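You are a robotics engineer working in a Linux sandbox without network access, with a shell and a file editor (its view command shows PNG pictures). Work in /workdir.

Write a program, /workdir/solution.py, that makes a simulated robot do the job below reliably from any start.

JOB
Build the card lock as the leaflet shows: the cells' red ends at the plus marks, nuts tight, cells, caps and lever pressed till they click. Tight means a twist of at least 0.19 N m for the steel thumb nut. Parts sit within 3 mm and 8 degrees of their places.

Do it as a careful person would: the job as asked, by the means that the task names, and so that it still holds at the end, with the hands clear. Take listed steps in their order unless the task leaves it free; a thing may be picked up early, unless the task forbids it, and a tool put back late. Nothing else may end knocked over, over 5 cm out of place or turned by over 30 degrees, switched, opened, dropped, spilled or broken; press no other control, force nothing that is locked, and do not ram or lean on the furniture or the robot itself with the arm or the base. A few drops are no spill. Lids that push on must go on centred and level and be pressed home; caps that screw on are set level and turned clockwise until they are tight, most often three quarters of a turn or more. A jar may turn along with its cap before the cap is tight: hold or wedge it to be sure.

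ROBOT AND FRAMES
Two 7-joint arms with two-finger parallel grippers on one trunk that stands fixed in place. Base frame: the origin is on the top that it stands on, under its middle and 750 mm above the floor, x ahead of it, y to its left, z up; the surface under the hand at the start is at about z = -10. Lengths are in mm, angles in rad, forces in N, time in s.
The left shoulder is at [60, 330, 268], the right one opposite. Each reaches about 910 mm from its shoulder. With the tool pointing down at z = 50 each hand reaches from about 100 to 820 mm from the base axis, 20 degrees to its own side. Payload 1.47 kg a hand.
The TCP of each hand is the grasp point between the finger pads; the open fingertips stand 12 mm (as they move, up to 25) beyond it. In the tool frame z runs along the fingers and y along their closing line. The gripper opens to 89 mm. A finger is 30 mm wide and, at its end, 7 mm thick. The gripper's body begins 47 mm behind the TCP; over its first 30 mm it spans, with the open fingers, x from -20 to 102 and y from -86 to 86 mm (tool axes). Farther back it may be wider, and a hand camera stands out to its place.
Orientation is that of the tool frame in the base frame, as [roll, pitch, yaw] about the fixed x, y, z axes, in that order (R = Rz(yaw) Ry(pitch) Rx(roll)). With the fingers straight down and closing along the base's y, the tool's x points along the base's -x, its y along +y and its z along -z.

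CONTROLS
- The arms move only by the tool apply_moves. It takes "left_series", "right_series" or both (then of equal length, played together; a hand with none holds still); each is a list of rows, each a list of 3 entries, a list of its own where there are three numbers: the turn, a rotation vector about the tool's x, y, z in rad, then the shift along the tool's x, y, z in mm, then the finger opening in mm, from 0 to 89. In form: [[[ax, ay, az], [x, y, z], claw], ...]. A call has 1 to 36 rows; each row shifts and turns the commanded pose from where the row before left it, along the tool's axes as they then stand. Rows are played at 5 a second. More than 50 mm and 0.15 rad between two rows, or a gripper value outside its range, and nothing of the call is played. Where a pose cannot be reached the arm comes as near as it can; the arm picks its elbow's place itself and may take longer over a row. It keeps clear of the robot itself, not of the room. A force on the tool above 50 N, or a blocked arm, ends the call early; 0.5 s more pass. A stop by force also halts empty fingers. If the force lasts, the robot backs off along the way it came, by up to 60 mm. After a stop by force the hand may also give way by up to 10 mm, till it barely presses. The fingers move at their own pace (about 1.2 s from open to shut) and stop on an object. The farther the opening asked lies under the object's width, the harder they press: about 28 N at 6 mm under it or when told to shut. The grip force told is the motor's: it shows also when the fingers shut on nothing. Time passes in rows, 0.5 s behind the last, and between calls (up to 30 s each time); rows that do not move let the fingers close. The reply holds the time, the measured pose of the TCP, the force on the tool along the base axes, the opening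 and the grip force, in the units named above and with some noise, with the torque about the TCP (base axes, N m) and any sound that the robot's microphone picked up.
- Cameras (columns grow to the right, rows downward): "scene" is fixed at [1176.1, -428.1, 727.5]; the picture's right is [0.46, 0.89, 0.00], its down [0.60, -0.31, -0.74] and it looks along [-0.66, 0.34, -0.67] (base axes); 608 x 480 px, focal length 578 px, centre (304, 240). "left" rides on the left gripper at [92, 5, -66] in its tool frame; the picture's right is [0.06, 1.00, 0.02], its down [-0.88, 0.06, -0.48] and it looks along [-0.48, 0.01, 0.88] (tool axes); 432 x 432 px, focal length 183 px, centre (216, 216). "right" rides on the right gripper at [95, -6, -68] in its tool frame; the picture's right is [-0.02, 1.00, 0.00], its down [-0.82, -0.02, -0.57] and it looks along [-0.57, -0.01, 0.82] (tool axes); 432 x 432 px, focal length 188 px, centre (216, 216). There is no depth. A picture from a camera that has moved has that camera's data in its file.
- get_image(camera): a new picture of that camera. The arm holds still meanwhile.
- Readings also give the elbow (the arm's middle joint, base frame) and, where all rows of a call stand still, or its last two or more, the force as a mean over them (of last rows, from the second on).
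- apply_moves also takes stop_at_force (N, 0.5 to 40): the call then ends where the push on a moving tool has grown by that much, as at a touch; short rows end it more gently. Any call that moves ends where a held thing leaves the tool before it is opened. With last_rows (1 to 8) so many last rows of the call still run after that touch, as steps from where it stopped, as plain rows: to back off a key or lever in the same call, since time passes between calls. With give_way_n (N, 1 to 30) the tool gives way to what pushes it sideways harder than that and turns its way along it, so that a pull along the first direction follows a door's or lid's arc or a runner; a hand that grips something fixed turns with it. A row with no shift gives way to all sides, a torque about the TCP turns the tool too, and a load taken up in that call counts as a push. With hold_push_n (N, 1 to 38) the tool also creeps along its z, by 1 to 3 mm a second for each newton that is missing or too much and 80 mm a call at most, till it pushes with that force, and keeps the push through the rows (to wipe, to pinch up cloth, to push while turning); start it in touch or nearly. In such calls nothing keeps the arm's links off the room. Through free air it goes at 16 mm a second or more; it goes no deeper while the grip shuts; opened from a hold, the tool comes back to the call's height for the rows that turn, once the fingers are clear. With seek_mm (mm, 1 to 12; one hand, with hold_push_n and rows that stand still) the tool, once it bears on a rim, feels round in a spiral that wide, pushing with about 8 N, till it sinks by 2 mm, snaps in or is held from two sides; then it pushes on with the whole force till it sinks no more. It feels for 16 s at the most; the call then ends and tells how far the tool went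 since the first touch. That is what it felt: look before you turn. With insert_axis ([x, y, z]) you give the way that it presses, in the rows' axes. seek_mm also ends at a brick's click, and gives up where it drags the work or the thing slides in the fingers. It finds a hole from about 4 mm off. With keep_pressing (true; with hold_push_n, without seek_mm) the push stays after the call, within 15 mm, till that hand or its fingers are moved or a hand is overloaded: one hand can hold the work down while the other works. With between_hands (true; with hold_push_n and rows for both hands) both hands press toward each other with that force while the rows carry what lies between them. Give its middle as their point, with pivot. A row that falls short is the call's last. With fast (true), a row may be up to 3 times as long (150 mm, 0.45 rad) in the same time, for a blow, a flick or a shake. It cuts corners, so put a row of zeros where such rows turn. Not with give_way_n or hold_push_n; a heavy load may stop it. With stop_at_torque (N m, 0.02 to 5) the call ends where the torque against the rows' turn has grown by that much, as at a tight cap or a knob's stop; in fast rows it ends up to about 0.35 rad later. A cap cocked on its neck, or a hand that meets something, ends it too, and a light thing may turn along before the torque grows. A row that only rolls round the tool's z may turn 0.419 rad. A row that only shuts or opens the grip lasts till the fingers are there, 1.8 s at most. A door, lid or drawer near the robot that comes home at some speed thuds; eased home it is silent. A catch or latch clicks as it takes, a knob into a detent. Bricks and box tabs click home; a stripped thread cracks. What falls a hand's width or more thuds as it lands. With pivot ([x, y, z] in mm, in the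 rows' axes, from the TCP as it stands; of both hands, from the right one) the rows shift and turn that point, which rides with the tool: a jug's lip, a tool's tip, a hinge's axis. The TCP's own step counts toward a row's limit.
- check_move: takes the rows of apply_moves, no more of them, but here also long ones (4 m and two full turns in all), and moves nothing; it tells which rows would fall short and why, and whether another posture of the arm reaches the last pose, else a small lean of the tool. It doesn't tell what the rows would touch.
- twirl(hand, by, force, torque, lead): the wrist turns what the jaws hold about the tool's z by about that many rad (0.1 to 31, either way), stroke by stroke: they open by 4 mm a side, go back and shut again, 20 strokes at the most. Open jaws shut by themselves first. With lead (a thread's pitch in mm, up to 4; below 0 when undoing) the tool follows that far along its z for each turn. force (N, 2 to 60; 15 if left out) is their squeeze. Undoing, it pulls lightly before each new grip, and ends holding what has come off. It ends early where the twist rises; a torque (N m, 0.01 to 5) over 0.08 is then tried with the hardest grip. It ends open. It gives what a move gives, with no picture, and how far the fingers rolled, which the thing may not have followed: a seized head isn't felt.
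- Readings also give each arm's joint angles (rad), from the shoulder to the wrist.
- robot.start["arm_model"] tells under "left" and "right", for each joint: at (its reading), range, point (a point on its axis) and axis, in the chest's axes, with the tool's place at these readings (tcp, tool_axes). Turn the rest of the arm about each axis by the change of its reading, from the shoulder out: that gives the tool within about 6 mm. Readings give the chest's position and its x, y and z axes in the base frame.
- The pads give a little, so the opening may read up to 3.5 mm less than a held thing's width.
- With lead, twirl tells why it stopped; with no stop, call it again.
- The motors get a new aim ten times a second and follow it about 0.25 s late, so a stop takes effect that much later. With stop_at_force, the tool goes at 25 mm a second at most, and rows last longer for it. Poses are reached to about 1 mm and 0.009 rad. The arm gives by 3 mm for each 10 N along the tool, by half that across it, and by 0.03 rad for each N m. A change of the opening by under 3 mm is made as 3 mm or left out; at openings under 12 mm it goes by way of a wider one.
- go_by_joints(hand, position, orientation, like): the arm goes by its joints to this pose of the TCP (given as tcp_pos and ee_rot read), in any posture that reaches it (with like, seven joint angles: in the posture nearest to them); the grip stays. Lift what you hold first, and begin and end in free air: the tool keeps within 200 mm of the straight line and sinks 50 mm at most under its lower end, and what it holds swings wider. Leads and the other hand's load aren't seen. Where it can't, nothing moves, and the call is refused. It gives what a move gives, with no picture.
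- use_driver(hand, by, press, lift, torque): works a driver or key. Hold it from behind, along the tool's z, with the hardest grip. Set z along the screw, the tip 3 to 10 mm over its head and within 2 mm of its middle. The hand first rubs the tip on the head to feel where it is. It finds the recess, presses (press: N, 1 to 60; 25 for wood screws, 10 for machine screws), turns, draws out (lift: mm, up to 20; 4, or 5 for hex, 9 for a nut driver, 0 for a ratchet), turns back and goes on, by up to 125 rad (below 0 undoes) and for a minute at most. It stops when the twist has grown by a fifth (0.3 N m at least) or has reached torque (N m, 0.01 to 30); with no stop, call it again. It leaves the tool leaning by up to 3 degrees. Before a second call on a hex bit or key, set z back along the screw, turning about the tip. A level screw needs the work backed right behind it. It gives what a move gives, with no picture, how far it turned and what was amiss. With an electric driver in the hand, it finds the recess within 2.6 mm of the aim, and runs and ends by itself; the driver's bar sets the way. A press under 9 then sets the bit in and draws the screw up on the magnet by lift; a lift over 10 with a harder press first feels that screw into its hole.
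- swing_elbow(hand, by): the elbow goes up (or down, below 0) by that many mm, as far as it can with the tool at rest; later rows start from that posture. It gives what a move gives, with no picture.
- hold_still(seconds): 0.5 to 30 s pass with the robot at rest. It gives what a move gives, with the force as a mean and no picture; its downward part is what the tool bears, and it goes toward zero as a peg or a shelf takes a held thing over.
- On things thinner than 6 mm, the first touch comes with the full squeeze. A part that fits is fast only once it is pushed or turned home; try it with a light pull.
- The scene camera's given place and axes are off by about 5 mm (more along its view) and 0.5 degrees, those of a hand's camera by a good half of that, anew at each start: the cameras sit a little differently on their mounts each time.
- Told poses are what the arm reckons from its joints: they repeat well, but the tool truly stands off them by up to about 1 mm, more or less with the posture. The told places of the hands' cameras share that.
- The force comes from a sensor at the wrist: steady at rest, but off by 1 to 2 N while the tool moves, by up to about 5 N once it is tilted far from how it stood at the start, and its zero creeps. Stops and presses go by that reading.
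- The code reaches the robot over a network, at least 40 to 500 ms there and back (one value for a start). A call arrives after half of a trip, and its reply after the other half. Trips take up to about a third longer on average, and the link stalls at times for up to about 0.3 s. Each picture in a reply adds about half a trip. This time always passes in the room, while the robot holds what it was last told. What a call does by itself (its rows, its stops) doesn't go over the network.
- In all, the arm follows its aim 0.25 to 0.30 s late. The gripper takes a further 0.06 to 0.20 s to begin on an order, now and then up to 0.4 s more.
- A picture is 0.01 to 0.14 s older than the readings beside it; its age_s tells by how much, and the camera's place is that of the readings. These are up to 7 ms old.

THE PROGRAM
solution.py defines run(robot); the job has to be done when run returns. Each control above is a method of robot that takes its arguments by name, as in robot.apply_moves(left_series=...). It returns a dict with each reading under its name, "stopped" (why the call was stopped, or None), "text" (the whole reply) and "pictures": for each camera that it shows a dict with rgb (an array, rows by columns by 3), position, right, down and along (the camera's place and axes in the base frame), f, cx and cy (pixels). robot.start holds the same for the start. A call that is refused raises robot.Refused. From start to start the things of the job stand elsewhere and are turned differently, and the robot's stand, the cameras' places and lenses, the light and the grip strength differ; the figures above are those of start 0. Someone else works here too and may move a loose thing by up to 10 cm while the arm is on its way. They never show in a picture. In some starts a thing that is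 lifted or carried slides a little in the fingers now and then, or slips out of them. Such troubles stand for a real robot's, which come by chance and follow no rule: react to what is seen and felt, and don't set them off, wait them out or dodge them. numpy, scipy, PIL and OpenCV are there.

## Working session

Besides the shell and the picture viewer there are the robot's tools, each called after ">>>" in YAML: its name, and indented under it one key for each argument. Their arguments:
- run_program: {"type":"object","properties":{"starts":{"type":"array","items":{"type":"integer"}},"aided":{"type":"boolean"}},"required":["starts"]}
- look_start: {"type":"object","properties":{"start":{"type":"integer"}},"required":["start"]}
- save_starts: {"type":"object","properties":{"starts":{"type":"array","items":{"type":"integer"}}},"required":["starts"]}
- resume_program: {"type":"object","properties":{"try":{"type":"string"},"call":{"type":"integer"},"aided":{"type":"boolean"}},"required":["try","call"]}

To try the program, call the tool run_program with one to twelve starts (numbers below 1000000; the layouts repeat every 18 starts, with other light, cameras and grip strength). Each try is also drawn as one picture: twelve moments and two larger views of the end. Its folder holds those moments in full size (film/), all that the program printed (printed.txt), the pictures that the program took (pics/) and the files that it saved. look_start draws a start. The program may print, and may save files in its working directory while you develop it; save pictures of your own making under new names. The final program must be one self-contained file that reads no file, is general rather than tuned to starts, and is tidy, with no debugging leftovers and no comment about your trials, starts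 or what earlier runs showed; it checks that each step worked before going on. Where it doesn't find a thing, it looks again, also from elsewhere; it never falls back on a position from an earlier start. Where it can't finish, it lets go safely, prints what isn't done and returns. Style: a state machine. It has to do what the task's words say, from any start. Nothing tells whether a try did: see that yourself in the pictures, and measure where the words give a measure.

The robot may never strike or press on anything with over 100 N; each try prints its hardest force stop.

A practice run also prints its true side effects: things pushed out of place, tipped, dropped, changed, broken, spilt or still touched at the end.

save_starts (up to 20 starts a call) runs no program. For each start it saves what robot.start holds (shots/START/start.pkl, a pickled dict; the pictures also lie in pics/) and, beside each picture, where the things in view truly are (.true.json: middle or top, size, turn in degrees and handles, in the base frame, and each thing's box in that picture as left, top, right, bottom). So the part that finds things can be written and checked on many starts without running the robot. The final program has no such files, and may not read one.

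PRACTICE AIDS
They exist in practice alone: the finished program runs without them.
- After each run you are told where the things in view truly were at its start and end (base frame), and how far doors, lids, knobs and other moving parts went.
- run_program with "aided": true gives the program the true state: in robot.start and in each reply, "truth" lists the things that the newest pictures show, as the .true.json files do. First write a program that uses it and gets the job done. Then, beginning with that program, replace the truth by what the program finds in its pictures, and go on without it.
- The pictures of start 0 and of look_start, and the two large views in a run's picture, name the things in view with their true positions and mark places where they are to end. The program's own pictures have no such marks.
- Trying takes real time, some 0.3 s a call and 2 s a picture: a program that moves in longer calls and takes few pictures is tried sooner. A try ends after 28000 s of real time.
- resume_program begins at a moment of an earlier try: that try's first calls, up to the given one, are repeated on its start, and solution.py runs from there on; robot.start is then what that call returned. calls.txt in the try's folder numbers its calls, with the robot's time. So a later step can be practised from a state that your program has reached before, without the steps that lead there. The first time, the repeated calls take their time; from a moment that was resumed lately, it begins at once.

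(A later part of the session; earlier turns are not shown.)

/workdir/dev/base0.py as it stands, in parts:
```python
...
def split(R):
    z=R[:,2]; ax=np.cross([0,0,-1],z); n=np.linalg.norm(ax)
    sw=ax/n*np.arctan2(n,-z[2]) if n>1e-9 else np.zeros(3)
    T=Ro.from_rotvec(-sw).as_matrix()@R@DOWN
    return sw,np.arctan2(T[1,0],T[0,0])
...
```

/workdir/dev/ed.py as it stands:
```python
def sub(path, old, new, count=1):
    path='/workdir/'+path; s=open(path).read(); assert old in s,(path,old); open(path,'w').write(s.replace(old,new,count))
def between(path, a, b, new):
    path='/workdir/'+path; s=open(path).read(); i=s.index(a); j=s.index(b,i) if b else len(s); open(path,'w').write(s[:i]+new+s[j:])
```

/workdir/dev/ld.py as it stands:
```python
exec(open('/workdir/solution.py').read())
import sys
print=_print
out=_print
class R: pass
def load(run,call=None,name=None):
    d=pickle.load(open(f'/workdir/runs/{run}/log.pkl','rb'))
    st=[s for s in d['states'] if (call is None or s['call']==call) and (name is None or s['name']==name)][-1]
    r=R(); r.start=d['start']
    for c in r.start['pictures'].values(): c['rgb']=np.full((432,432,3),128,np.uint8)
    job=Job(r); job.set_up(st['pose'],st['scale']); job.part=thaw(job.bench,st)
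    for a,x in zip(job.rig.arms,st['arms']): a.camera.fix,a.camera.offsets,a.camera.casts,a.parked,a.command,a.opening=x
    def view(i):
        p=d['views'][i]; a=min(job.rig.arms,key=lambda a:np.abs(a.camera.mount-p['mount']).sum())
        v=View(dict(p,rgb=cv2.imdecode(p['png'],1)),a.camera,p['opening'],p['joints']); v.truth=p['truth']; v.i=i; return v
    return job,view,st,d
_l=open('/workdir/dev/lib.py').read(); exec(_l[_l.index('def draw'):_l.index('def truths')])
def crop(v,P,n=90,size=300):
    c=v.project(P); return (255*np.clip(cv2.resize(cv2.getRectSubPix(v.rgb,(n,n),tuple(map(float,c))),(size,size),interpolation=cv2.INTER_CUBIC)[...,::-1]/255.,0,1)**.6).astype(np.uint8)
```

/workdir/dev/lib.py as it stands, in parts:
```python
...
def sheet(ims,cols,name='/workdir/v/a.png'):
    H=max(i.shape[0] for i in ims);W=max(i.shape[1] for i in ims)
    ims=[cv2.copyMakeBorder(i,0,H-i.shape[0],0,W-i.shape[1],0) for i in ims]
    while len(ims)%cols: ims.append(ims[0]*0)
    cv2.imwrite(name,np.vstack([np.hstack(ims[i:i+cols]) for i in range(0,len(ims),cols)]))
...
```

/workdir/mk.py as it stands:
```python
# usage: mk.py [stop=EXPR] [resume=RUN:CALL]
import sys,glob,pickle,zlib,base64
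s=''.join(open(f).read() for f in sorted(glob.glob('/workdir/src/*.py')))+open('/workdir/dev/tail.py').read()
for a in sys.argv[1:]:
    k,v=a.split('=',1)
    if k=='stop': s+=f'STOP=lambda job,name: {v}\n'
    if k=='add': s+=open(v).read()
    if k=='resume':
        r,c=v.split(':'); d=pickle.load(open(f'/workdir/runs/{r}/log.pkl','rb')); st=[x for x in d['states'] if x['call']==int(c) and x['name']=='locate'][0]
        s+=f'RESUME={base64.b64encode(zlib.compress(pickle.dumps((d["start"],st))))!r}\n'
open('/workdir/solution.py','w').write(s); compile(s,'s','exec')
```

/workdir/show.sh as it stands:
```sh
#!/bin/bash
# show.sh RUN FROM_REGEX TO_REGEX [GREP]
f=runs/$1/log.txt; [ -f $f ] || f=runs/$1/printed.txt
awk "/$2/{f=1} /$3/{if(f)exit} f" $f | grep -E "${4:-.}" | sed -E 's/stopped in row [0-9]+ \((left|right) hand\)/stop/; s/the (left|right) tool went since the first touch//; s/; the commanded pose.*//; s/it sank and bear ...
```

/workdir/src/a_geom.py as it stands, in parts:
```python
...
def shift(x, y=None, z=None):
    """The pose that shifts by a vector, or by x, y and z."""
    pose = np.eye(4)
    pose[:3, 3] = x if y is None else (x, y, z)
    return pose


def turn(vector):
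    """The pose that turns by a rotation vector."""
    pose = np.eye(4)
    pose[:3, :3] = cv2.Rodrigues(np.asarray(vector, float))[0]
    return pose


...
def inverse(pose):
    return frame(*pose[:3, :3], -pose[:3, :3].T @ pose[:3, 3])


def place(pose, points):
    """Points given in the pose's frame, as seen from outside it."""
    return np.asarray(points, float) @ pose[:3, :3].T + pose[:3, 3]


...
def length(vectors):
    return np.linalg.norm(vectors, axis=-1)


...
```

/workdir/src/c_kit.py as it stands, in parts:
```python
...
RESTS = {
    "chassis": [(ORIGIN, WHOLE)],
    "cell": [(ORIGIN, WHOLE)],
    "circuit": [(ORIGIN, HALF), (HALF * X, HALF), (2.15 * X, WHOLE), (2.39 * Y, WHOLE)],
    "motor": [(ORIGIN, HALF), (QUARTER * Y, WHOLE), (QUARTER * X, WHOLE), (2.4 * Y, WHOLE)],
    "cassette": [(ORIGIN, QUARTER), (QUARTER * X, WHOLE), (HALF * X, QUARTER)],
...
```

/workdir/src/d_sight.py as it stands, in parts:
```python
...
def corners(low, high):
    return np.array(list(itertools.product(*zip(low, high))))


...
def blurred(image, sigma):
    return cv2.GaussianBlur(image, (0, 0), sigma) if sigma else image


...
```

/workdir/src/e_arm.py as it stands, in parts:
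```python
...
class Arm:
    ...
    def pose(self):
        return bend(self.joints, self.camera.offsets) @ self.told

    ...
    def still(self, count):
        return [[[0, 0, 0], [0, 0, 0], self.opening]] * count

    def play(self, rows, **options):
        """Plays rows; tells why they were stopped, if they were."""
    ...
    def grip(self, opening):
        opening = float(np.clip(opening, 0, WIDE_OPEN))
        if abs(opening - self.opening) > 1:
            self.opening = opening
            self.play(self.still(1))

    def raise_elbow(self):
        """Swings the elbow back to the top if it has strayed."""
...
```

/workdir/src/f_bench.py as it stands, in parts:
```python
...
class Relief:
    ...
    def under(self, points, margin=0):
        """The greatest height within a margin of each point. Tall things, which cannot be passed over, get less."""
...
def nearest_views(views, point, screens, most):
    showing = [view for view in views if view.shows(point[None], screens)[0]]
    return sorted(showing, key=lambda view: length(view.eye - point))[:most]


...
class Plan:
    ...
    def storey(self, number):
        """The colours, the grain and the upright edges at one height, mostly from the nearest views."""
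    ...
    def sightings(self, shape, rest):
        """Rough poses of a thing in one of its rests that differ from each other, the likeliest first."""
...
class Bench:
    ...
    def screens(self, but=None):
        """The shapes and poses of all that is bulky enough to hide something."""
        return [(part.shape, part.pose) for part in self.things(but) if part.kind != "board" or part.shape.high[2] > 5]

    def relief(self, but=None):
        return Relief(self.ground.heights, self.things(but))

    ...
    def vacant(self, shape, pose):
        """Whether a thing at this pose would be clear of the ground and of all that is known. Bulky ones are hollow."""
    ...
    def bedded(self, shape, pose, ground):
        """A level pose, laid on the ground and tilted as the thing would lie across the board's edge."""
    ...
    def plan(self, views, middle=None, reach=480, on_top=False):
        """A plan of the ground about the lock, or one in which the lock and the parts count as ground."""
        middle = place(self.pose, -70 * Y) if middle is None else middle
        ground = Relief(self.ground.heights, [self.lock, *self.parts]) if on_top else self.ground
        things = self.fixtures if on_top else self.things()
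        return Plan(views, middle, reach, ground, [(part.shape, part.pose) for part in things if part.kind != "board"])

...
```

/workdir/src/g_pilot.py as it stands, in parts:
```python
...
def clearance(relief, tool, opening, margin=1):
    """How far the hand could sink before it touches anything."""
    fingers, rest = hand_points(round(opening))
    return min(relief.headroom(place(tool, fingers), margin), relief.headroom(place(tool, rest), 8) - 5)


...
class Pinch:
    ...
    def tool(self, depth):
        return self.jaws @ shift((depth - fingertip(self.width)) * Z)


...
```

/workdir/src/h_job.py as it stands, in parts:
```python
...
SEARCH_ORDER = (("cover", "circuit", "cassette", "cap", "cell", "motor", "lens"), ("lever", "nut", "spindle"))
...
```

```bash
cd /workdir && awk '/^\[580 /{f=1} /insert cover/{exit} f' runs/034_start49/log.txt | tr -s ' ' | cut -c1-200 | tail -n +11; sed -n '580,587p' runs/034_start49/calls.txt; cat runs/034_start49/printed.txt | tail -3; grep -h -A3 "pick cover" runs/0{26,28,31,32,34}_*/log.txt | grep " left " | tr -s ' ' | cut -c1-70 | tr '\n' ';'; ./show.sh 034_start49 'push_home lever' XXX | cut -c1-130;  ./show.sh 032_start39 'push_home lever' XXX
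```

```text
 left -1.02 width -0.05 27.7 [-0.9 -0.7 -1.9]
 hold v120 [0.48 0.48] [-0.3 0.2 0.5] [-0. -0.2 -0.1] [-0.9 0.4 -0.4] [ 0.4 -0.8 -0.2] err [ 1.7 0.6 -0.6]
[586 t1038 cpu180 v121] carry cover
 hold v121 [0.5 0.55] [ 0.3 -0.1 -0.4] [ 0. 0.1 -0. ] [-0.5 0.1 0.3] [ 0. 0.6 -0.1] err [ 2. 0.2 -1.4]
 track 0 [0.02 0.4 ] -0.29 0.16
 track 3 [ 1.76 -7.53] -0.84 0.32
 track 8 [ 1.73 -7.54] -0.83 0.32
 track 8 [ 1.71 -7.54] -0.83 0.32
 hold v122 [0.4 0.45] [-0.2 -0.1 -0. ] [-0.2 -0.2 0.1] [-1. -0. 0.4] [0.5 0.3 0.1] err [ 2.1 0.3 -0.8]
580 1028.9 s check_move
581 1029.4 s get_image
582 1031.2 s apply_moves
583 1034.9 s apply_moves
584 1036.4 s apply_moves
585 1038.3 s apply_moves
586 1038.7 s get_image
587 1039.3 s check_move
[1237] Setback: the right hand did not arrive: stopped in row 27 (right hand): the held thing left the tool; the commanded pose is now the measured one.
[1346] The lock is built.
[1346] END left 0 t 2728.2 MB 496
 left -0.50 width -0.18 28.2 [ 0.3 -0.7 -0.2]; left 0.21 width -0.17 27.3 [0.4 0.1 0.2]; left 0.85 width 0.13 28.0 [ 0.2 -1.3 2.7]; left 1.22 width 0.17 27.4 [-0.2 -0.2 0.2]; left -0.44 width -0.18 27.2 [-1. -1. 1.2]; left -0.72 width -0.10 28.1 [ 0.4 1.1 -0.4]; left -0.48 width -0.10 27.6 [-0.7 0.1 0.5]; left 0.09 width -0.23 27.4 [0.6 0.9 0.7]; left -1.06 width -0.04 27.5 [ 0.2 -0.4 -0.2]; left 0.78 width 0.23 27.5 [ 0.5 -0.9 0.1]; left -0.70 width -0.07 27.3 [-0.1 -0.8 0.7]; left 0.04 width -0.13 27.1 [0.4 0. 0.1]; left -0.87 width 0.13 27.8 [-0.3 0.2 1. ]; left 0.96 width 0.21 27.1 [-0.3 0.2 0.4]; left -0.52 width 0.12 27.4 [-0.4 0.1 -0.2]; left 0.42 width -0.12 27.7 [-0.8 -0.1 1.6]; left 0.56 width 0.10 27.8 [ 0.3 -0.1 -0.5]; left -1.69 width -0.10 27.3 [-1. -0.2 1. ]; left -0.05 width -0.18 28.1 [-1.5 -0.8 0.1]; left 0.22 width -0.24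 28.2 [-0.7 1.1 4.1]; left -0.30 width -0.14 27.4 [ 0. -0.4 0.5]; left -0.60 width -0.13 27.8 [ 0.6 -0.2 0.4]; left 0.02 width -0.10 27.6 [0.2 0.9 0.3]; left -0.41 width -0.16 27.2 [-0.8 0.2 -1.1]; left -0.43 width 0.09 27.6 [0.3 1. 1.2]; left -0.54 width -0.03 28.0 [-0.3 -0.7 0.6]; left -0.09 width 0.07 27.8 [ 0.1 1. -0.2]; left -0.10 width -0.21 27.5 [0. 0.2 1.1]; left 0.26 width 0.28 27.1 [ 0.2 -0.9 1.1]; left -0.35 width 0.00 27.9 [-0.7 0.3 0.4]; left -0.10 width 0.12 28.3 [-0.6 0.1 0.1]; left 0.11 width 0.07 27.7 [-0.6 -0.1 0.8]; left 0.47 width 0.09 27.9 [0.8 0.3 2.6]; left -0.16 width 0.49 27.5 [-0.7 -0.1 0.8]; left -0.03 width 0.04 27.6 [ 0.3 -0.6 -0.4]; left -0.22 width -0.17 28.1 [-1.5 -1.3 2.5]; left -0.96 width -0.00 27.9 [-0.7 -0.4 0.3]; left 0.59 width -0.11 27.6 [0.4 0.1 0.5]; left -0.50 width 0.05 27.9 [-0.4 0.2 1.8]; left 0.02 width -0.06 27.9 [ 0.1 -0.3 0.4];[1324 t2682 cpu360 v253] push_home lever
 push 14 [1.24 -1.41 0.01] [-0.26 -0.17 0.06] [-3. 2.4 14.4] stops so far: 1, the hardest at 50 N
 push 22 [1.24 -1.51 0.01] [-0.26 -0.17 0.06] [-6.3 5.8 22.2] stops so far: 1, the hardest at 50 N
 push 30 [2.14 -1.71 -1.19] [-0.21 -0.05 0.12] [-9.4 8.8 29.7] stops so far: 1, the hardest at 50 N
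 push 38 [2.24 -1.81 -1.29] [-0.26 -0.17 0.12] [-10.5 10.4 36.5] stops so far: 1, the hardest at 50 N
 TRUE-MOVE 1329 apply_moves spindle [403. -103. 65. 3.] -> [402. -105. 65. 0.]
 SOUND 1329 apply_moves snap
[1330 t2698 cpu360 v253] fasten lever
[1330 t2698 cpu360 v253] inspect lever
 track 0 [0.61 -0.35] 0.16 0.39
 seat0 lever [358.2 -106.7 88.4] z [0.01 0.01 1.] <m0.45 e0.48 p0.78 s0.82> err [0.2 -0.7 1.4] tilt 0 yaw -88.0
 SEAT lever [0.76 -0.5 0.95] 0.76 <m0.45 e0.48 p0.78 s0.82> True
 piece cover <m0.23 e0.31 p0.96 s0.43>
The lock is built.
END left 0 t 2728.2 MB 496
```

```bash
cd /workdir && export OMP_NUM_THREADS=1 && ls runs/034_start49 runs/034_start49/pics | head -12; grep -n "stops so far" runs/034_start49/log.txt | head -1 | cut -c1-80; cat > v/t.py <<'E'
exec(open('/workdir/dev/ld.py').read())
job,view,st,d=load('034_start49',580,'pick')
for i in (119,120): print(i,d['views'][i]['call'],view(i).tool[:3,3],[(t['name'][-6:],t['centre'],t['tilt'],t['yaw']) for t in d['views'][i]['truth'] if 'cover' in t['name']])
sheet([view(i).rgb[...,::-1].copy() for i in (118,119,120)],3)
E
python v/t.py
```

```text
runs/034_start49:
calls.txt
film
film.png
log.pkl
log.txt
pics
printed.txt
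solution.py

runs/034_start49/pics:
000_left.json
344:    twirl [-0.56 -0.29 -0.03] [0.  0.  0.8] 11.73 stops so far: 1, the harde
119 581 [ 178.13 -154.76   80.13] [(' cover', [188.0, -163.0, 19.0], 9, -93.0)]
120 586 [ 184.13 -160.75   60.28] [(' cover', [188.0, -162.0, 39.0], 13, -93.0)]
```

View /workdir/v/a.png

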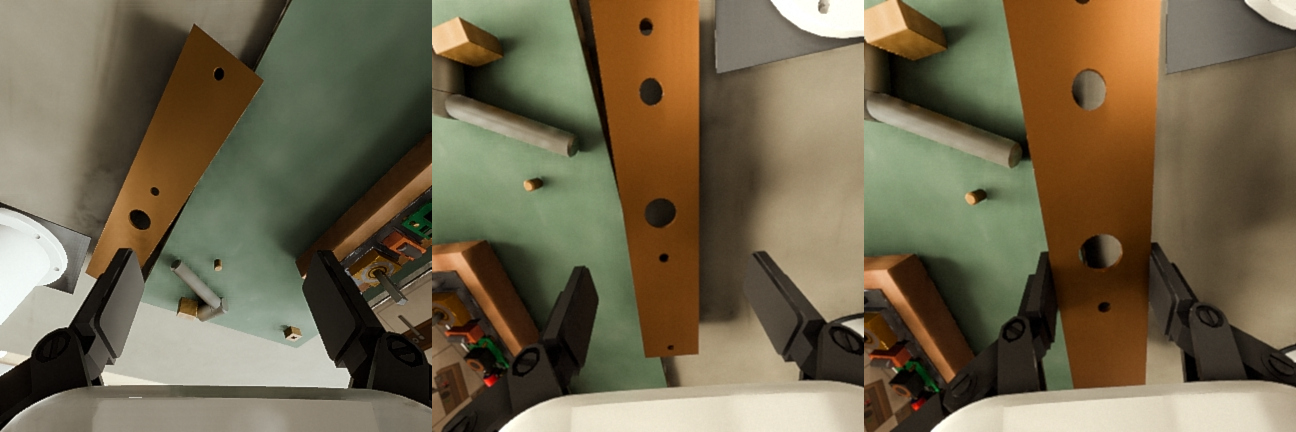

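```bash
cd /workdir && cat > solution.py <<'E'
def run(robot):
    print([l for l in robot.start["text"].split("\n") if not l.startswith(("right_","chest","truth"))])
E
```

```text
(no output)
```

>>> resume_program:
  try: "034_start49"
  call: 584

```text
start 49: the program ran to its end; ended at 1037 s after 0 calls; force stops 1, the hardest at 50 N; side effects: lk cover is still touched; picture: runs/035_start49/film.png
truly, at the start (base frame, mm): spring cassette middle [492.0, -235.0, 18.0], turned -3.0 degrees; square spindle middle [468.0, -311.0, 34.0], turned -28.0 degrees; clutch motor middle [489.0, -79.0, 20.0], turned 95.0 degrees; reader circuit middle [373.0, -357.0, 13.0], turned -135.0 degrees; bronze lock cover middle [188.0, -163.0, 19.0], turned -93.0 degrees; lock cell middle [485.0, 259.0, 17.0], turned 79.0 degrees; lock cell middle [452.0, 195.0, 17.0], turned -87.0 degrees; lock cell middle [395.0, 248.0, 17.0], turned 97.0 degrees; lock cell middle [413.0, 188.0, 17.0], turned -84.0 degrees; steel thumb nut middle [359.0, 324.0, 10.0], turned 39.0 degrees; steel thumb nut middle [363.0, 203.0, 17.0], turned 29.0 degrees; round reader cap middle [296.0, 347.0, 6.0], turned 57.0 degrees; green signal lens middle [283.0, 149.0, 17.0], turned 114.0 degrees; door lever middle [288.0, -269.0, 20.0], turned 154.0 degrees; lock chassis middle [408.0, -11.0, 46.0], turned -88.0 degrees; card lock board middle [366.0, -13.0, 17.0], turned -88.0 degrees
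truly, at the end (base frame, mm): spring cassette middle [401.0, -105.0, 48.0], turned 2.0 degrees; square spindle middle [402.0, -105.0, 65.0], turned 2.0 degrees; clutch motor middle [400.0, -72.0, 51.0], turned -88.0 degrees; reader circuit middle [400.0, -32.0, 52.0], turned -88.0 degrees; bronze lock cover middle [187.0, -162.0, 21.0], turned -93.0 degrees; lock cell middle [411.0, 24.0, 49.0], turned -89.0 degrees; lock cell middle [384.0, 76.0, 49.0], turned -88.0 degrees; lock cell middle [409.0, 76.0, 49.0], turned -89.0 degrees; lock cell middle [386.0, 24.0, 49.0], turned -89.0 degrees; steel thumb nut middle [359.0, 324.0, 10.0], turned 39.0 degrees; steel thumb nut middle [357.0, 203.0, 17.0], turned 28.0 degrees; round reader cap middle [296.0, 347.0, 6.0], turned 57.0 degrees; green signal lens middle [277.0, 150.0, 17.0], turned 112.0 degrees; door lever middle [278.0, -269.0, 20.0], turned 153.0 degrees; card lock board middle [355.0, -14.0, 17.0], turned -89.0 degrees; lock chassis middle [399.0, -13.0, 46.0], turned -88.0 degrees
['time_s: 1036.4', 'left_tcp_pos: [183.5, -159.3, 38.3]', 'left_ee_rot: [-2.976, -0.136, -1.648]', 'left_ft_force: [-0.9, -0.7, -1.9]', 'left_mean force: [1.61, -0.06, 0.3]', 'left_ft_torque: [-0.06, -0.12, 0.01]', 'left_grip_width: 53.7', 'left_grip_force: 28.7', 'left_joint angles: [-1.307, -0.389, 2.676, 2.272, 0.124, 0.349, -0.335]', 'left_elbow: [42.0, 175.0, 520.9]', "left joints allow a turn about the tool's z of: [2.967, -2.967]", 'stops so far: 1, the hardest at 50 N', 'stopped in row 1 (left hand): the force on the tool passed its limit at 50 N (the readings are from after the stop); the commanded pose is now the measured one']
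```

>>> resume_program:
  try: "034_start49"
  call: 583

```text
start 49: the program ran to its end; ended at 1035 s after 0 calls; force stops 0; side effects: the hand isn't clear of lk cover; picture: runs/036_start49/film.png
truly, at the start (base frame, mm): spring cassette middle [492.0, -235.0, 18.0], turned -3.0 degrees; square spindle middle [468.0, -311.0, 34.0], turned -28.0 degrees; clutch motor middle [489.0, -79.0, 20.0], turned 95.0 degrees; reader circuit middle [373.0, -357.0, 13.0], turned -135.0 degrees; bronze lock cover middle [188.0, -163.0, 19.0], turned -93.0 degrees; lock cell middle [485.0, 259.0, 17.0], turned 79.0 degrees; lock cell middle [452.0, 195.0, 17.0], turned -87.0 degrees; lock cell middle [395.0, 248.0, 17.0], turned 97.0 degrees; lock cell middle [413.0, 188.0, 17.0], turned -84.0 degrees; steel thumb nut middle [359.0, 324.0, 10.0], turned 39.0 degrees; steel thumb nut middle [363.0, 203.0, 17.0], turned 29.0 degrees; round reader cap middle [296.0, 347.0, 6.0], turned 57.0 degrees; green signal lens middle [283.0, 149.0, 17.0], turned 114.0 degrees; door lever middle [288.0, -269.0, 20.0], turned 154.0 degrees; lock chassis middle [408.0, -11.0, 46.0], turned -88.0 degrees; card lock board middle [366.0, -13.0, 17.0], turned -88.0 degrees
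truly, at the end (base frame, mm): spring cassette middle [412.0, -103.0, 48.0], turned 2.0 degrees; square spindle middle [412.0, -103.0, 65.0], turned 2.0 degrees; clutch motor middle [410.0, -69.0, 51.0], turned -88.0 degrees; reader circuit middle [409.0, -30.0, 52.0], turned -87.0 degrees; bronze lock cover middle [188.0, -163.0, 19.0], turned -93.0 degrees; lock cell middle [419.0, 26.0, 49.0], turned -88.0 degrees; lock cell middle [392.0, 77.0, 49.0], turned -87.0 degrees; lock cell middle [417.0, 78.0, 49.0], turned -88.0 degrees; lock cell middle [394.0, 25.0, 49.0], turned -88.0 degrees; steel thumb nut middle [359.0, 324.0, 10.0], turned 39.0 degrees; steel thumb nut middle [363.0, 203.0, 17.0], turned 30.0 degrees; round reader cap middle [296.0, 347.0, 6.0], turned 57.0 degrees; green signal lens middle [283.0, 149.0, 17.0], turned 114.0 degrees; door lever middle [288.0, -269.0, 20.0], turned 154.0 degrees; card lock board middle [366.0, -13.0, 17.0], turned -88.0 degrees; lock chassis middle [408.0, -11.0, 46.0], turned -88.0 degrees
['time_s: 1034.9', 'left_tcp_pos: [183.6, -159.2, 38.7]', 'left_ee_rot: [-2.977, -0.134, -1.648]', 'left_ft_force: [0.2, -0.8, -0.9]', 'left_ft_torque: [0.1, 0.02, 0.0]', 'left_grip_width: 71.5', 'left_grip_force: 0.1', 'left_joint angles: [-1.307, -0.389, 2.676, 2.271, 0.124, 0.353, -0.335]', 'left_elbow: [42.9, 174.9, 521.3]', "left joints allow a turn about the tool's z of: [2.967, -2.967]"]
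```

```bash
cd /workdir && export OMP_NUM_THREADS=1 && python mk.py && cat > v/t.py <<'E'
exec(open('/workdir/dev/ld.py').read())
job,view,st,d=load('034_start49',580,'pick')
b=job.bench; p=job.part
for i in (119,120): print(i,Rotation.from_matrix(view(i).tool[:3,:3]).as_euler('xyz'))
print('board top',b.pose[2,3],'scale',b.scale)
c=place(inverse(b.pose)@p.pose,corners(p.shape.low,p.shape.high))[::2]; print(c, 'board edge y',-210.3*b.scale)
T=shift(183.5,-159.3,38.3)@turn(Rotation.from_euler('xyz',[-2.976,-0.136,-1.648]).as_rotvec())
for o in (72,54): print(o,clearance(b.relief(but=p),T,o))
E
python v/t.py
```

```text
119 [-2.98 -0.14 -1.64]
120 [-2.98 -0.14 -1.64]
board top 10.333459021961868 scale 0.9268000210968237
[[   6.71 -238.03   -6.81]
 [  11.58 -185.19    1.73]
 [ 273.82 -262.04  -10.74]
 [ 278.69 -209.19   -2.2 ]] board edge y -194.90604443666203
72 12.38515433772611
54 9.498251557971766
```

```bash
cd /workdir && export OMP_NUM_THREADS=1 && python - <<'E'
exec(open('/workdir/dev/ed.py').read())
sub('src/e_arm.py','''            self.play(self.still(1))

    def raise''','''            if self.play(self.still(1)):
                self.command = self.told

    def raise''')
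E
python mk.py; cat > v/t.py <<'E'
exec(open('/workdir/dev/ld.py').read())
ims=[]
for run in ('034_start49','031_start31','026_start13'):
  job,view,st,d=load(run,None,'end'); S=d['states']
  for n,s in enumerate(S):
    if s['name']!='take_stock': continue
    job,view,st,_=load(run,s['call'],'take_stock'); b=job.bench
    V=[view(i) for i in range(S[n-1]['nview'],s['nview'])]
    job2,_,_,_=load(run,s['call'],'locate'); b.parts=[p for p in job2.bench.parts if p.kind in SEARCH_ORDER[0]]
    P=np.array([359,324,b.pose[2,3]]); sh=b.shapes['nut']; plan=b.plan(V); o=[]
    for rest in RESTS['nut']:
        poses=(b.bedded(sh,p,plan.ground) for p in plan.sightings(sh,rest)); poses=list(itertools.islice((p for p in poses if b.vacant(sh,p)),40))
        o.append([(k,round(length(place(p,sh.middle)-P))) for k,p in enumerate(poses) if length(place(p,sh.middle)-P)<20][:1])
    nv=nearest_views(V,P,b.screens(),4)
    print(run,s['call'],o,[round(length(v.eye-P)) for v in nv],flush=True)
    if run[-2:]=='49': ims+=[crop(v,P,70,170) for v in nv[:2]]
sheet(ims,6)
E
python v/t.py
```

```text
034_start49 123 [[], [], [(35, 13)], [(20, 19)]] [207, 213, 245, 261]
034_start49 834 [[], [], [(33, 10)], [(21, 16)]] [207, 213, 245, 262]
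034_start49 975 [[], [], [(21, 16)], [(29, 16)]] [159, 167, 205, 226]
031_start31 118 [[(9, 4)], [], [(19, 2)], [(13, 7)]] [205, 212, 242, 262]
026_start13 126 [[], [], [(20, 19)], [(39, 16)]] [209, 214, 247, 262]
026_start13 774 [[], [], [], [(24, 19)]] [209, 215, 247, 264]
026_start13 954 [[], [], [], [(17, 19)]] [161, 168, 207, 227]
```

View /workdir/v/a.png

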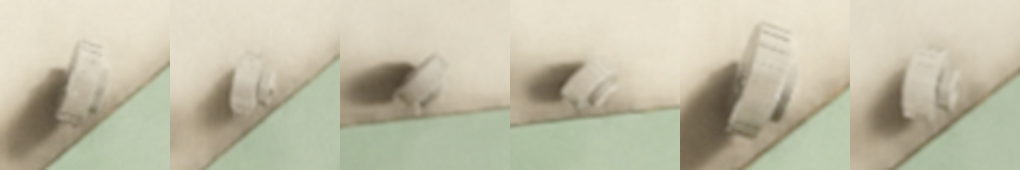

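```bash
cd /workdir && export OMP_NUM_THREADS=1 && cat > v/t.py <<'E'
exec(open('/workdir/dev/ld.py').read())
ims=[]
def oddities(plan,relief):
    busy=blurred(sum(length(np.float32(plan.storey(n)[...,3:5])) for n in range(4))/4,4)
    free=relief.under(plan.points,12)<plan.ground.heights.max()+1
    rows,cols=np.nonzero((busy==cv2.dilate(busy,np.ones((21,21))))&free&(busy>.02))
    o=np.argsort(-busy[rows,cols]); return plan.points[rows[o],cols[o]],busy[rows[o],cols[o]],busy*(.3+.7*free)
for run in ('034_start49','031_start31','026_start13','032_start39','034_start47'):
  job,view,st,d=load(run,None,'end'); S=d['states']
  for n,s in enumerate(S):
    if s['name']!='take_stock': continue
    job,view,st,_=load(run,s['call'],'take_stock'); b=job.bench
    V=[view(i) for i in range(S[n-1]['nview'],s['nview'])]
    job2,_,_,_=load(run,s['call'],'locate'); b.parts=[p for p in job2.bench.parts if p.kind!='nut']
    P=np.array(min((t['centre'] for v in V for t in v.truth if 'nut' in t['name']),key=lambda c:c[2])); plan=b.plan(V)
    pts,val,im=oddities(plan,b.relief()); D=length((pts-P)[:,:2])
    print(run,s['call'],[(k,round(D[k])) for k in range(len(D)) if D[k]<25],val[:6],flush=True)
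    if len(ims)<2: ims.append(cv2.resize(np.uint8(np.clip(im*700,0,255)),(400,400)))
sheet(ims,2)
E
python v/t.py
```

```text
034_start49 123 [(1, 17)] [0.4  0.38 0.37 0.36 0.35 0.34]
034_start49 834 [(7, 21)] [0.45 0.43 0.41 0.4  0.4  0.39]
034_start49 975 [(13, 15)] [0.45 0.43 0.42 0.42 0.41 0.4 ]
031_start31 118 [(3, 13)] [0.38 0.36 0.35 0.35 0.32 0.3 ]
026_start13 126 [] [0.39 0.38 0.37 0.36 0.34 0.34]
026_start13 774 [] [0.38 0.36 0.34 0.3  0.3  0.3 ]
026_start13 954 [(3, 14)] [0.42 0.39 0.37 0.37 0.36 0.35]
032_start39 107 [(1, 19)] [0.39 0.37 0.36 0.31 0.28 0.27]
032_start39 1078 [] [0.36 0.34 0.32 0.3  0.29 0.29]
032_start39 1274 [] [0.32 0.31 0.27 0.27 0.25 0.24]
032_start39 1461 [] [0.4  0.38 0.35 0.3  0.29 0.28]
032_start39 1669 [] [0.35 0.35 0.31 0.29 0.29 0.28]
032_start39 1888 [] [0.37 0.33 0.32 0.29 0.28 0.26]
032_start39 2080 [] [0.38 0.38 0.38 0.3  0.29 0.26]
032_start39 2311 [] [0.34 0.34 0.31 0.3  0.28 0.28]
034_start47 101 [(0, 15)] [0.33 0.31 0.3  0.26 0.19 0.18]
```

View /workdir/v/a.png

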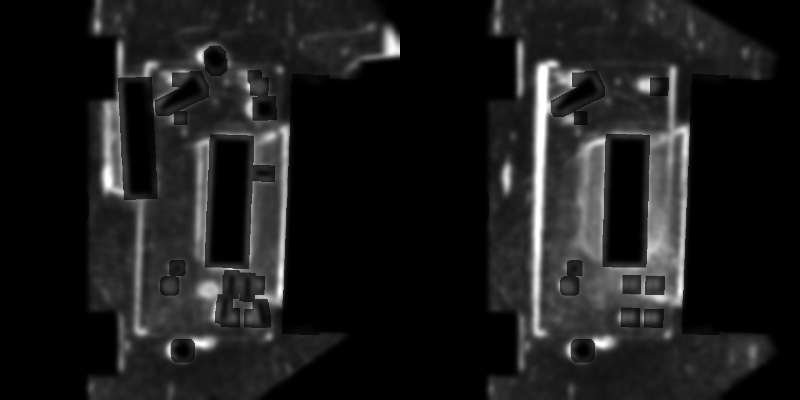

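```bash
cd /workdir && export OMP_NUM_THREADS=1 && python - <<'E'
s=open('v/t.py').read()
s=s.replace("busy=blurred(sum(length(np.float32(plan.storey(n)[...,3:5])) for n in range(4))/4,4)","G=[np.float32(plan.storey(n)[...,3:5]) for n in range(4)]; busy=sum(blurred(length(g),5)-length(blurred(g,5)) for g in G)/4")
s=s.replace("'032_start39','034_start47'","'034_start47','032_start40','031_start30','031_start33'")
open('v/t.py','w').write(s)
E
python v/t.py; cat dev/tfind.py
```

```text
034_start49 123 [(8, 9)] [0.25 0.25 0.24 0.23 0.22 0.21]
034_start49 834 [] [0.3  0.29 0.27 0.25 0.25 0.24]
034_start49 975 [(14, 9)] [0.3  0.3  0.3  0.3  0.27 0.27]
031_start31 118 [(0, 6)] [0.24 0.21 0.19 0.18 0.13 0.13]
026_start13 126 [(0, 23), (3, 9)] [0.31 0.24 0.23 0.22 0.2  0.2 ]
026_start13 774 [(0, 17)] [0.26 0.23 0.21 0.21 0.21 0.2 ]
026_start13 954 [(6, 11)] [0.27 0.27 0.26 0.24 0.24 0.23]
034_start47 101 [(0, 5)] [0.27 0.21 0.17 0.15 0.14 0.14]
032_start40 99 [(0, 5)] [0.26 0.25 0.18 0.17 0.17 0.16]
031_start30 102 [(0, 1)] [0.3  0.23 0.18 0.15 0.15 0.15]
031_start33 98 [(0, 3)] [0.31 0.24 0.15 0.13 0.12 0.12]
exec(open('/workdir/dev/ld.py').read())
def show(found,v,n=3):
    for p in found[:n]:
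        T=[t for t in v.truth if NAMES.get(t['name'])==p.kind]
        print('  ',p.kind,p.middle.round(),p.pose[:3,2],p.rating,'err',T and min(length(p.middle-t['centre']) for t in T).round(1))
def distinct(f):
    o=[]
    for p in f:
        if all(length(p.middle-q.middle)>3 for q in o): o.append(p)
    return o
for run,call,name,kind,vs,at in (('024_start3',805,'recover','nut',(143,144,145),(309,341,10)),('024_start4',689,'locate','spindle',(147,148,149),(419,-203,35)),('024_start2',902,'recover','lever',(152,153,154),(208,-352,19))):
    job,view,st,d=load(run,call,name); b=job.bench; vs=[view(i) for i in vs]
    t=time.time(); f=b.search(kind,b.plan(vs,np.array(at),b.shapes[kind].radius+20),3); print(run,time.time()-t); show(distinct(f),vs[0],2)
for run,call,kind in (('024_start13',760,'nut'),('024_start13',892,'nut'),('024_start3',914,'nut'),('024_start4',538,'spindle'),('024_start4',678,'spindle')):
    job,view,st,d=load(run,call,'locate'); b=job.bench; s0=[s for s in d['states'] if s['name']=='survey' and s['call']<call][-1]
    vs=[view(i) for i in range(s0['nview'],st['nview'])]; b.parts=[p for p in b.parts if p.kind!=kind]
    t=time.time(); f=b.search(kind,b.plan(vs),8); print(run,call,len(vs),time.time()-t); vs[0].truth=sum((v.truth for v in vs),[]); show(distinct(f),vs[0],3)
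```

```bash
cd /workdir; ls; wc -l src/*.py dev/*.py; cat mk.py; cat dev/tail.py
```

```text
ba.py
crops.py
dev
mk.py
mont.py
ortho0.py
pics
runs
shots
show.sh
solution.py
src
start0
tab.py
v
   118 src/a_geom.py
   146 src/b_solid.py
   147 src/c_kit.py
   356 src/d_sight.py
   236 src/e_arm.py
   395 src/f_bench.py
   334 src/g_pilot.py
   604 src/h_job.py
    97 dev/base0.py
     4 dev/ed.py
    27 dev/fitch.py
    36 dev/fitp.py
    19 dev/ld.py
    40 dev/lib.py
     8 dev/moves.py
     3 dev/peek.py
    21 dev/probe.py
    11 dev/rstats.py
     8 dev/slides.py
     6 dev/stats.py
    41 dev/t1.py
    37 dev/t2.py
    41 dev/t3.py
    24 dev/t4.py
   105 dev/tail.py
    12 dev/tcam.py
    13 dev/tch.py
     7 dev/tdrop.py
    15 dev/tfail.py
    17 dev/tfind.py
    18 dev/tflip.py
    20 dev/tg2.py
    17 dev/tgrasp.py
    25 dev/thold.py
    54 dev/tjoint.py
    20 dev/tlever.py
     9 dev/tlock.py
    16 dev/tsearch.py
     5 dev/tsm.py
    13 dev/tsteel.py
    68 dev/vis0.py
  3193 total
# usage: mk.py [stop=EXPR] [resume=RUN:CALL]
import sys,glob,pickle,zlib,base64
s=''.join(open(f).read() for f in sorted(glob.glob('/workdir/src/*.py')))+open('/workdir/dev/tail.py').read()
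for a in sys.argv[1:]:
    k,v=a.split('=',1)
    if k=='stop': s+=f'STOP=lambda job,name: {v}\n'
    if k=='add': s+=open(v).read()
    if k=='resume':
        r,c=v.split(':'); d=pickle.load(open(f'/workdir/runs/{r}/log.pkl','rb')); st=[x for x in d['states'] if x['call']==int(c) and x['name']=='locate'][0]
        s+=f'RESUME={base64.b64encode(zlib.compress(pickle.dumps((d["start"],st))))!r}\n'
open('/workdir/solution.py','w').write(s); compile(s,'s','exec')


# ---- dev tail
import pickle,time,traceback,base64,zlib
np.set_printoptions(precision=2,suppress=True,linewidth=200)
NAMES={'lock cell':'cell','reader circuit':'circuit','clutch motor':'motor','spring cassette':'cassette','square spindle':'spindle','bronze lock cover':'cover','steel thumb nut':'nut','round reader cap':'cap','green signal lens':'lens','door lever':'lever','lock chassis':'chassis'}
G=dict(built=[],calls=0,truth=[],views=[],states=[],t0=time.process_time(),pic=0,w0=time.time())
Rating.__repr__=lambda r:f'<m{r.merit:.2f} e{r.edges:.2f} p{r.paints:.2f} s{r.share:.2f}>'
LOG=[]
def out(*a): LOG.append(' '.join(str(x) for x in a))
_print=print
def print(*a,**k): out(*a); _print(f"[{G['calls']}]",str(' '.join(str(x) for x in a))[:150],flush=True)
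def log(*a): out('   ',*[f'{x:.2f}' if isinstance(x,(float,np.floating)) else x for x in a])
def missed(arm,miss):
    G.setdefault('miss',[]).append(np.r_[miss[:3,3],rotvec(miss)])
    if length(miss[:3,3])>2 or length(rotvec(miss))>.025: log('MISS',G['calls'],miss[:3,3],rotvec(miss)*57.3)
def drift(arm):
    q=arm.chain.solve(arm.pose,0); r=arm.reading('joint angles'); G.setdefault('drift',[]).append((G['calls'],r,q))
def held(job,view,kept,slid,m):
    a,p=job.arm,job.part; o=[]
    for T in (kept,slid):
        h=inverse(view.tool)@T; o+=[(place(h,p.shape.middle)-place(a.hold,p.shape.middle)).round(1),(rotvec(h@inverse(a.hold))*57.3).round(1)]
    T=[t for t in G['truth'] if NAMES.get(t['name'])==p.kind]
    if T: o+=['err',((p.middle-min((t['centre'] for t in T),key=lambda c:length(c-p.middle)))@view.tool[:3,:3]).round(1)]
    log('hold' if p.pose is kept else 'SLID',f'v{view.n}',np.array(m),*o)
def PRESS(): return {}
def heard(job):
    return ' ; '.join(l for l in job.rig.reply['text'].split('\n') if l and not l.startswith(('left_','right_','chest','time_s','left joints','right joints','truth'))).replace(': the force on the tool changed by as much as was asked; the commanded pose now lies on the row\'s line, as far along as the tool got','')[:400]
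def note(job,tag,p):
    T=[t for t in G['truth'] if NAMES.get(t['name'])==p.kind]; o=''
    if T:
        t=min(T,key=lambda t:length(t['centre']-p.middle)); o=f"err {(p.middle-t['centre']).round(1)} tilt {t['tilt']} yaw {t['yaw']}"
    log(tag,p.kind,p.middle.round(1),'z',p.pose[:3,2],p.rating,o)
def freeze(job,name):
    b=job.bench; g=job.grasp
    return dict(name=name,call=G['calls'],nview=len(G['views']),left=len(job.steps),pose=b.pose,scale=b.scale,lock=b.lock.pose,built=[(LEAFLET.index(s),p) for s,p in b.built.items()],
        parts=[(p.kind,p.pose,p.rating and (p.rating.edges,p.rating.paints,p.rating.share),0,p is job.part) for p in b.parts],
        arms=[(a.camera.fix,a.camera.offsets,a.camera.casts[:20],a.parked,a.command,a.opening) for a in job.rig.arms])
def enter(job,state):
    out(f"[{G['calls']} t{job.rig.reply['time_s']:.0f} cpu{time.process_time()-G['t0']:.0f} v{len(G['views'])}]",state.__name__,job.steps[0].kind if job.steps else '')
    G['state']=state.__name__
    if job.bench: G['states'].append(freeze(job,state.__name__))
    if STOP and STOP(job,state.__name__): raise KeyboardInterrupt
class Proxy:
    def __init__(s,r): s.r=r; s.start=r.start; s.Refused=r.Refused
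    def __getattr__(s,n):
        def f(**k):
            G['calls']+=1
            if time.time()-G['w0']>WALL or G['calls']>4000: print('WATCHDOG'); raise KeyboardInterrupt
            try: r=getattr(s.r,n)(**k)
            except s.Refused as e: log('refused',n,str(e)[:80]); raise
            if n=='check_move' and 'fall short' in r['text']: log('SHORT',G['calls'],r['text'][r['text'].find('(row'):][:150])
            if r.get('truth'): G['truth']=r['truth']
            for a in (G['job'].rig.arms if 'job' in G and r.get('truth') and 'left_tcp_pos' in r else ()):
                if a.load:
                    P=shift(r[a.side+'_tcp_pos'])@turn(Rotation.from_euler('xyz',r[a.side+'_ee_rot']).as_rotvec())
                    T=[place(inverse(P),t['centre']) for t in r['truth'] if NAMES.get(t['name'])==a.load.kind]
                    if T:
                        c=min(T,key=length); l=G.get('inhand')
                        if l and l[0] is a.load and length(c-l[1])>1.8: log('TRUE-SLIDE',G['calls'],n,l[1].round(1),'->',c.round(1),r[a.side+'_grip_width'])
                        G['inhand']=(a.load,c)
            for t in (r.get('truth') or []) if 'job' in G else ():
                k=NAMES.get(t['name'],t['name']); x=np.r_[t['centre'],t['tilt']]; l=G.setdefault('seen',{}).get(k); j=G['job']
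                if k in('cell','nut'): continue
                if j.part and j.part.kind==k and j.part in j.bench.parts and G.get('state') not in('locate','choose_grasp','survey'): G['seen'].pop(k,None); continue
                if l is None or np.abs(l-x).max()>2.5:
                    if l is not None: log('TRUE-MOVE',G['calls'],n,k,l,'->',x)
                    G['seen'][k]=x
            if 'heard' in r['text']: log('SOUND',G['calls'],n,r.get('heard'))
            return r
        return f
_init=View.__init__
def _vi(s,picture,camera,opening,joints):
    _init(s,picture,camera,opening,joints); s.n=len(G['views'])
    G['views'].append(dict({k:v for k,v in picture.items() if k!='rgb'},png=cv2.imencode('.jpg',np.asarray(picture['rgb'],np.uint8),[1,98,cv2.IMWRITE_JPEG_SAMPLING_FACTOR,cv2.IMWRITE_JPEG_SAMPLING_FACTOR_444])[1],mount=camera.mount,opening=opening,joints=joints,call=G['calls'],truth=G['truth']))
View.__init__=_vi
WALL=10000; STOP=None
def thaw(b,st):
    b.lock.pose=st['lock']; cur=None
    b.built={LEAFLET[n]:T for n,T in st['built']}; b.reshape()
    for k,T,r,_,c in st['parts']:
        b.parts.append(Part(k,b.shapes[k],T,r and Rating(*r)))
        if c: cur=b.parts[-1]
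    return cur
RESUME=None
def run(robot):
    p=Proxy(robot); state=None
    if RESUME:
        start,st=pickle.loads(zlib.decompress(base64.b64decode(RESUME)))
        for c in start['pictures'].values(): c['rgb']=np.full((432,432,3),128,np.uint8)
        p.start=start; job=Job(p); job.rig.reply=robot.start; job.set_up(st['pose'],st['scale']); job.calibrated=True; G['calls']=st['call']
        job.part=thaw(job.bench,st)
        for a,x in zip(job.rig.arms,st['arms']): a.camera.fix,a.camera.offsets,a.camera.casts,a.parked,a.command,a.opening=x
        state=getattr(job,st['name'])
    else: job=Job(p)
    G['job']=job
    try: job.run(state)
    except KeyboardInterrupt: pass
    except Exception: out(traceback.format_exc()); _print(traceback.format_exc()[-500:])
    start={k:v for k,v in p.start.items() if k not in('pictures','text','truth')}
    start['pictures']={c:{k:v for k,v in d.items() if k!='rgb'} for c,d in p.start['pictures'].items()}
    if job.bench: G['states'].append(freeze(job,'end'))
    pickle.dump(dict(start=start,views=G['views'],states=G['states'],miss=G.get('miss'),drift=G.get('drift')),open('log.pkl','wb'))
    import resource; print('END left',len(job.steps),'t',job.rig.reply['time_s'],'MB',resource.getrusage(0).ru_maxrss//1024)
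    open('log.txt','w').write('\n'.join(LOG)+'\n')
```

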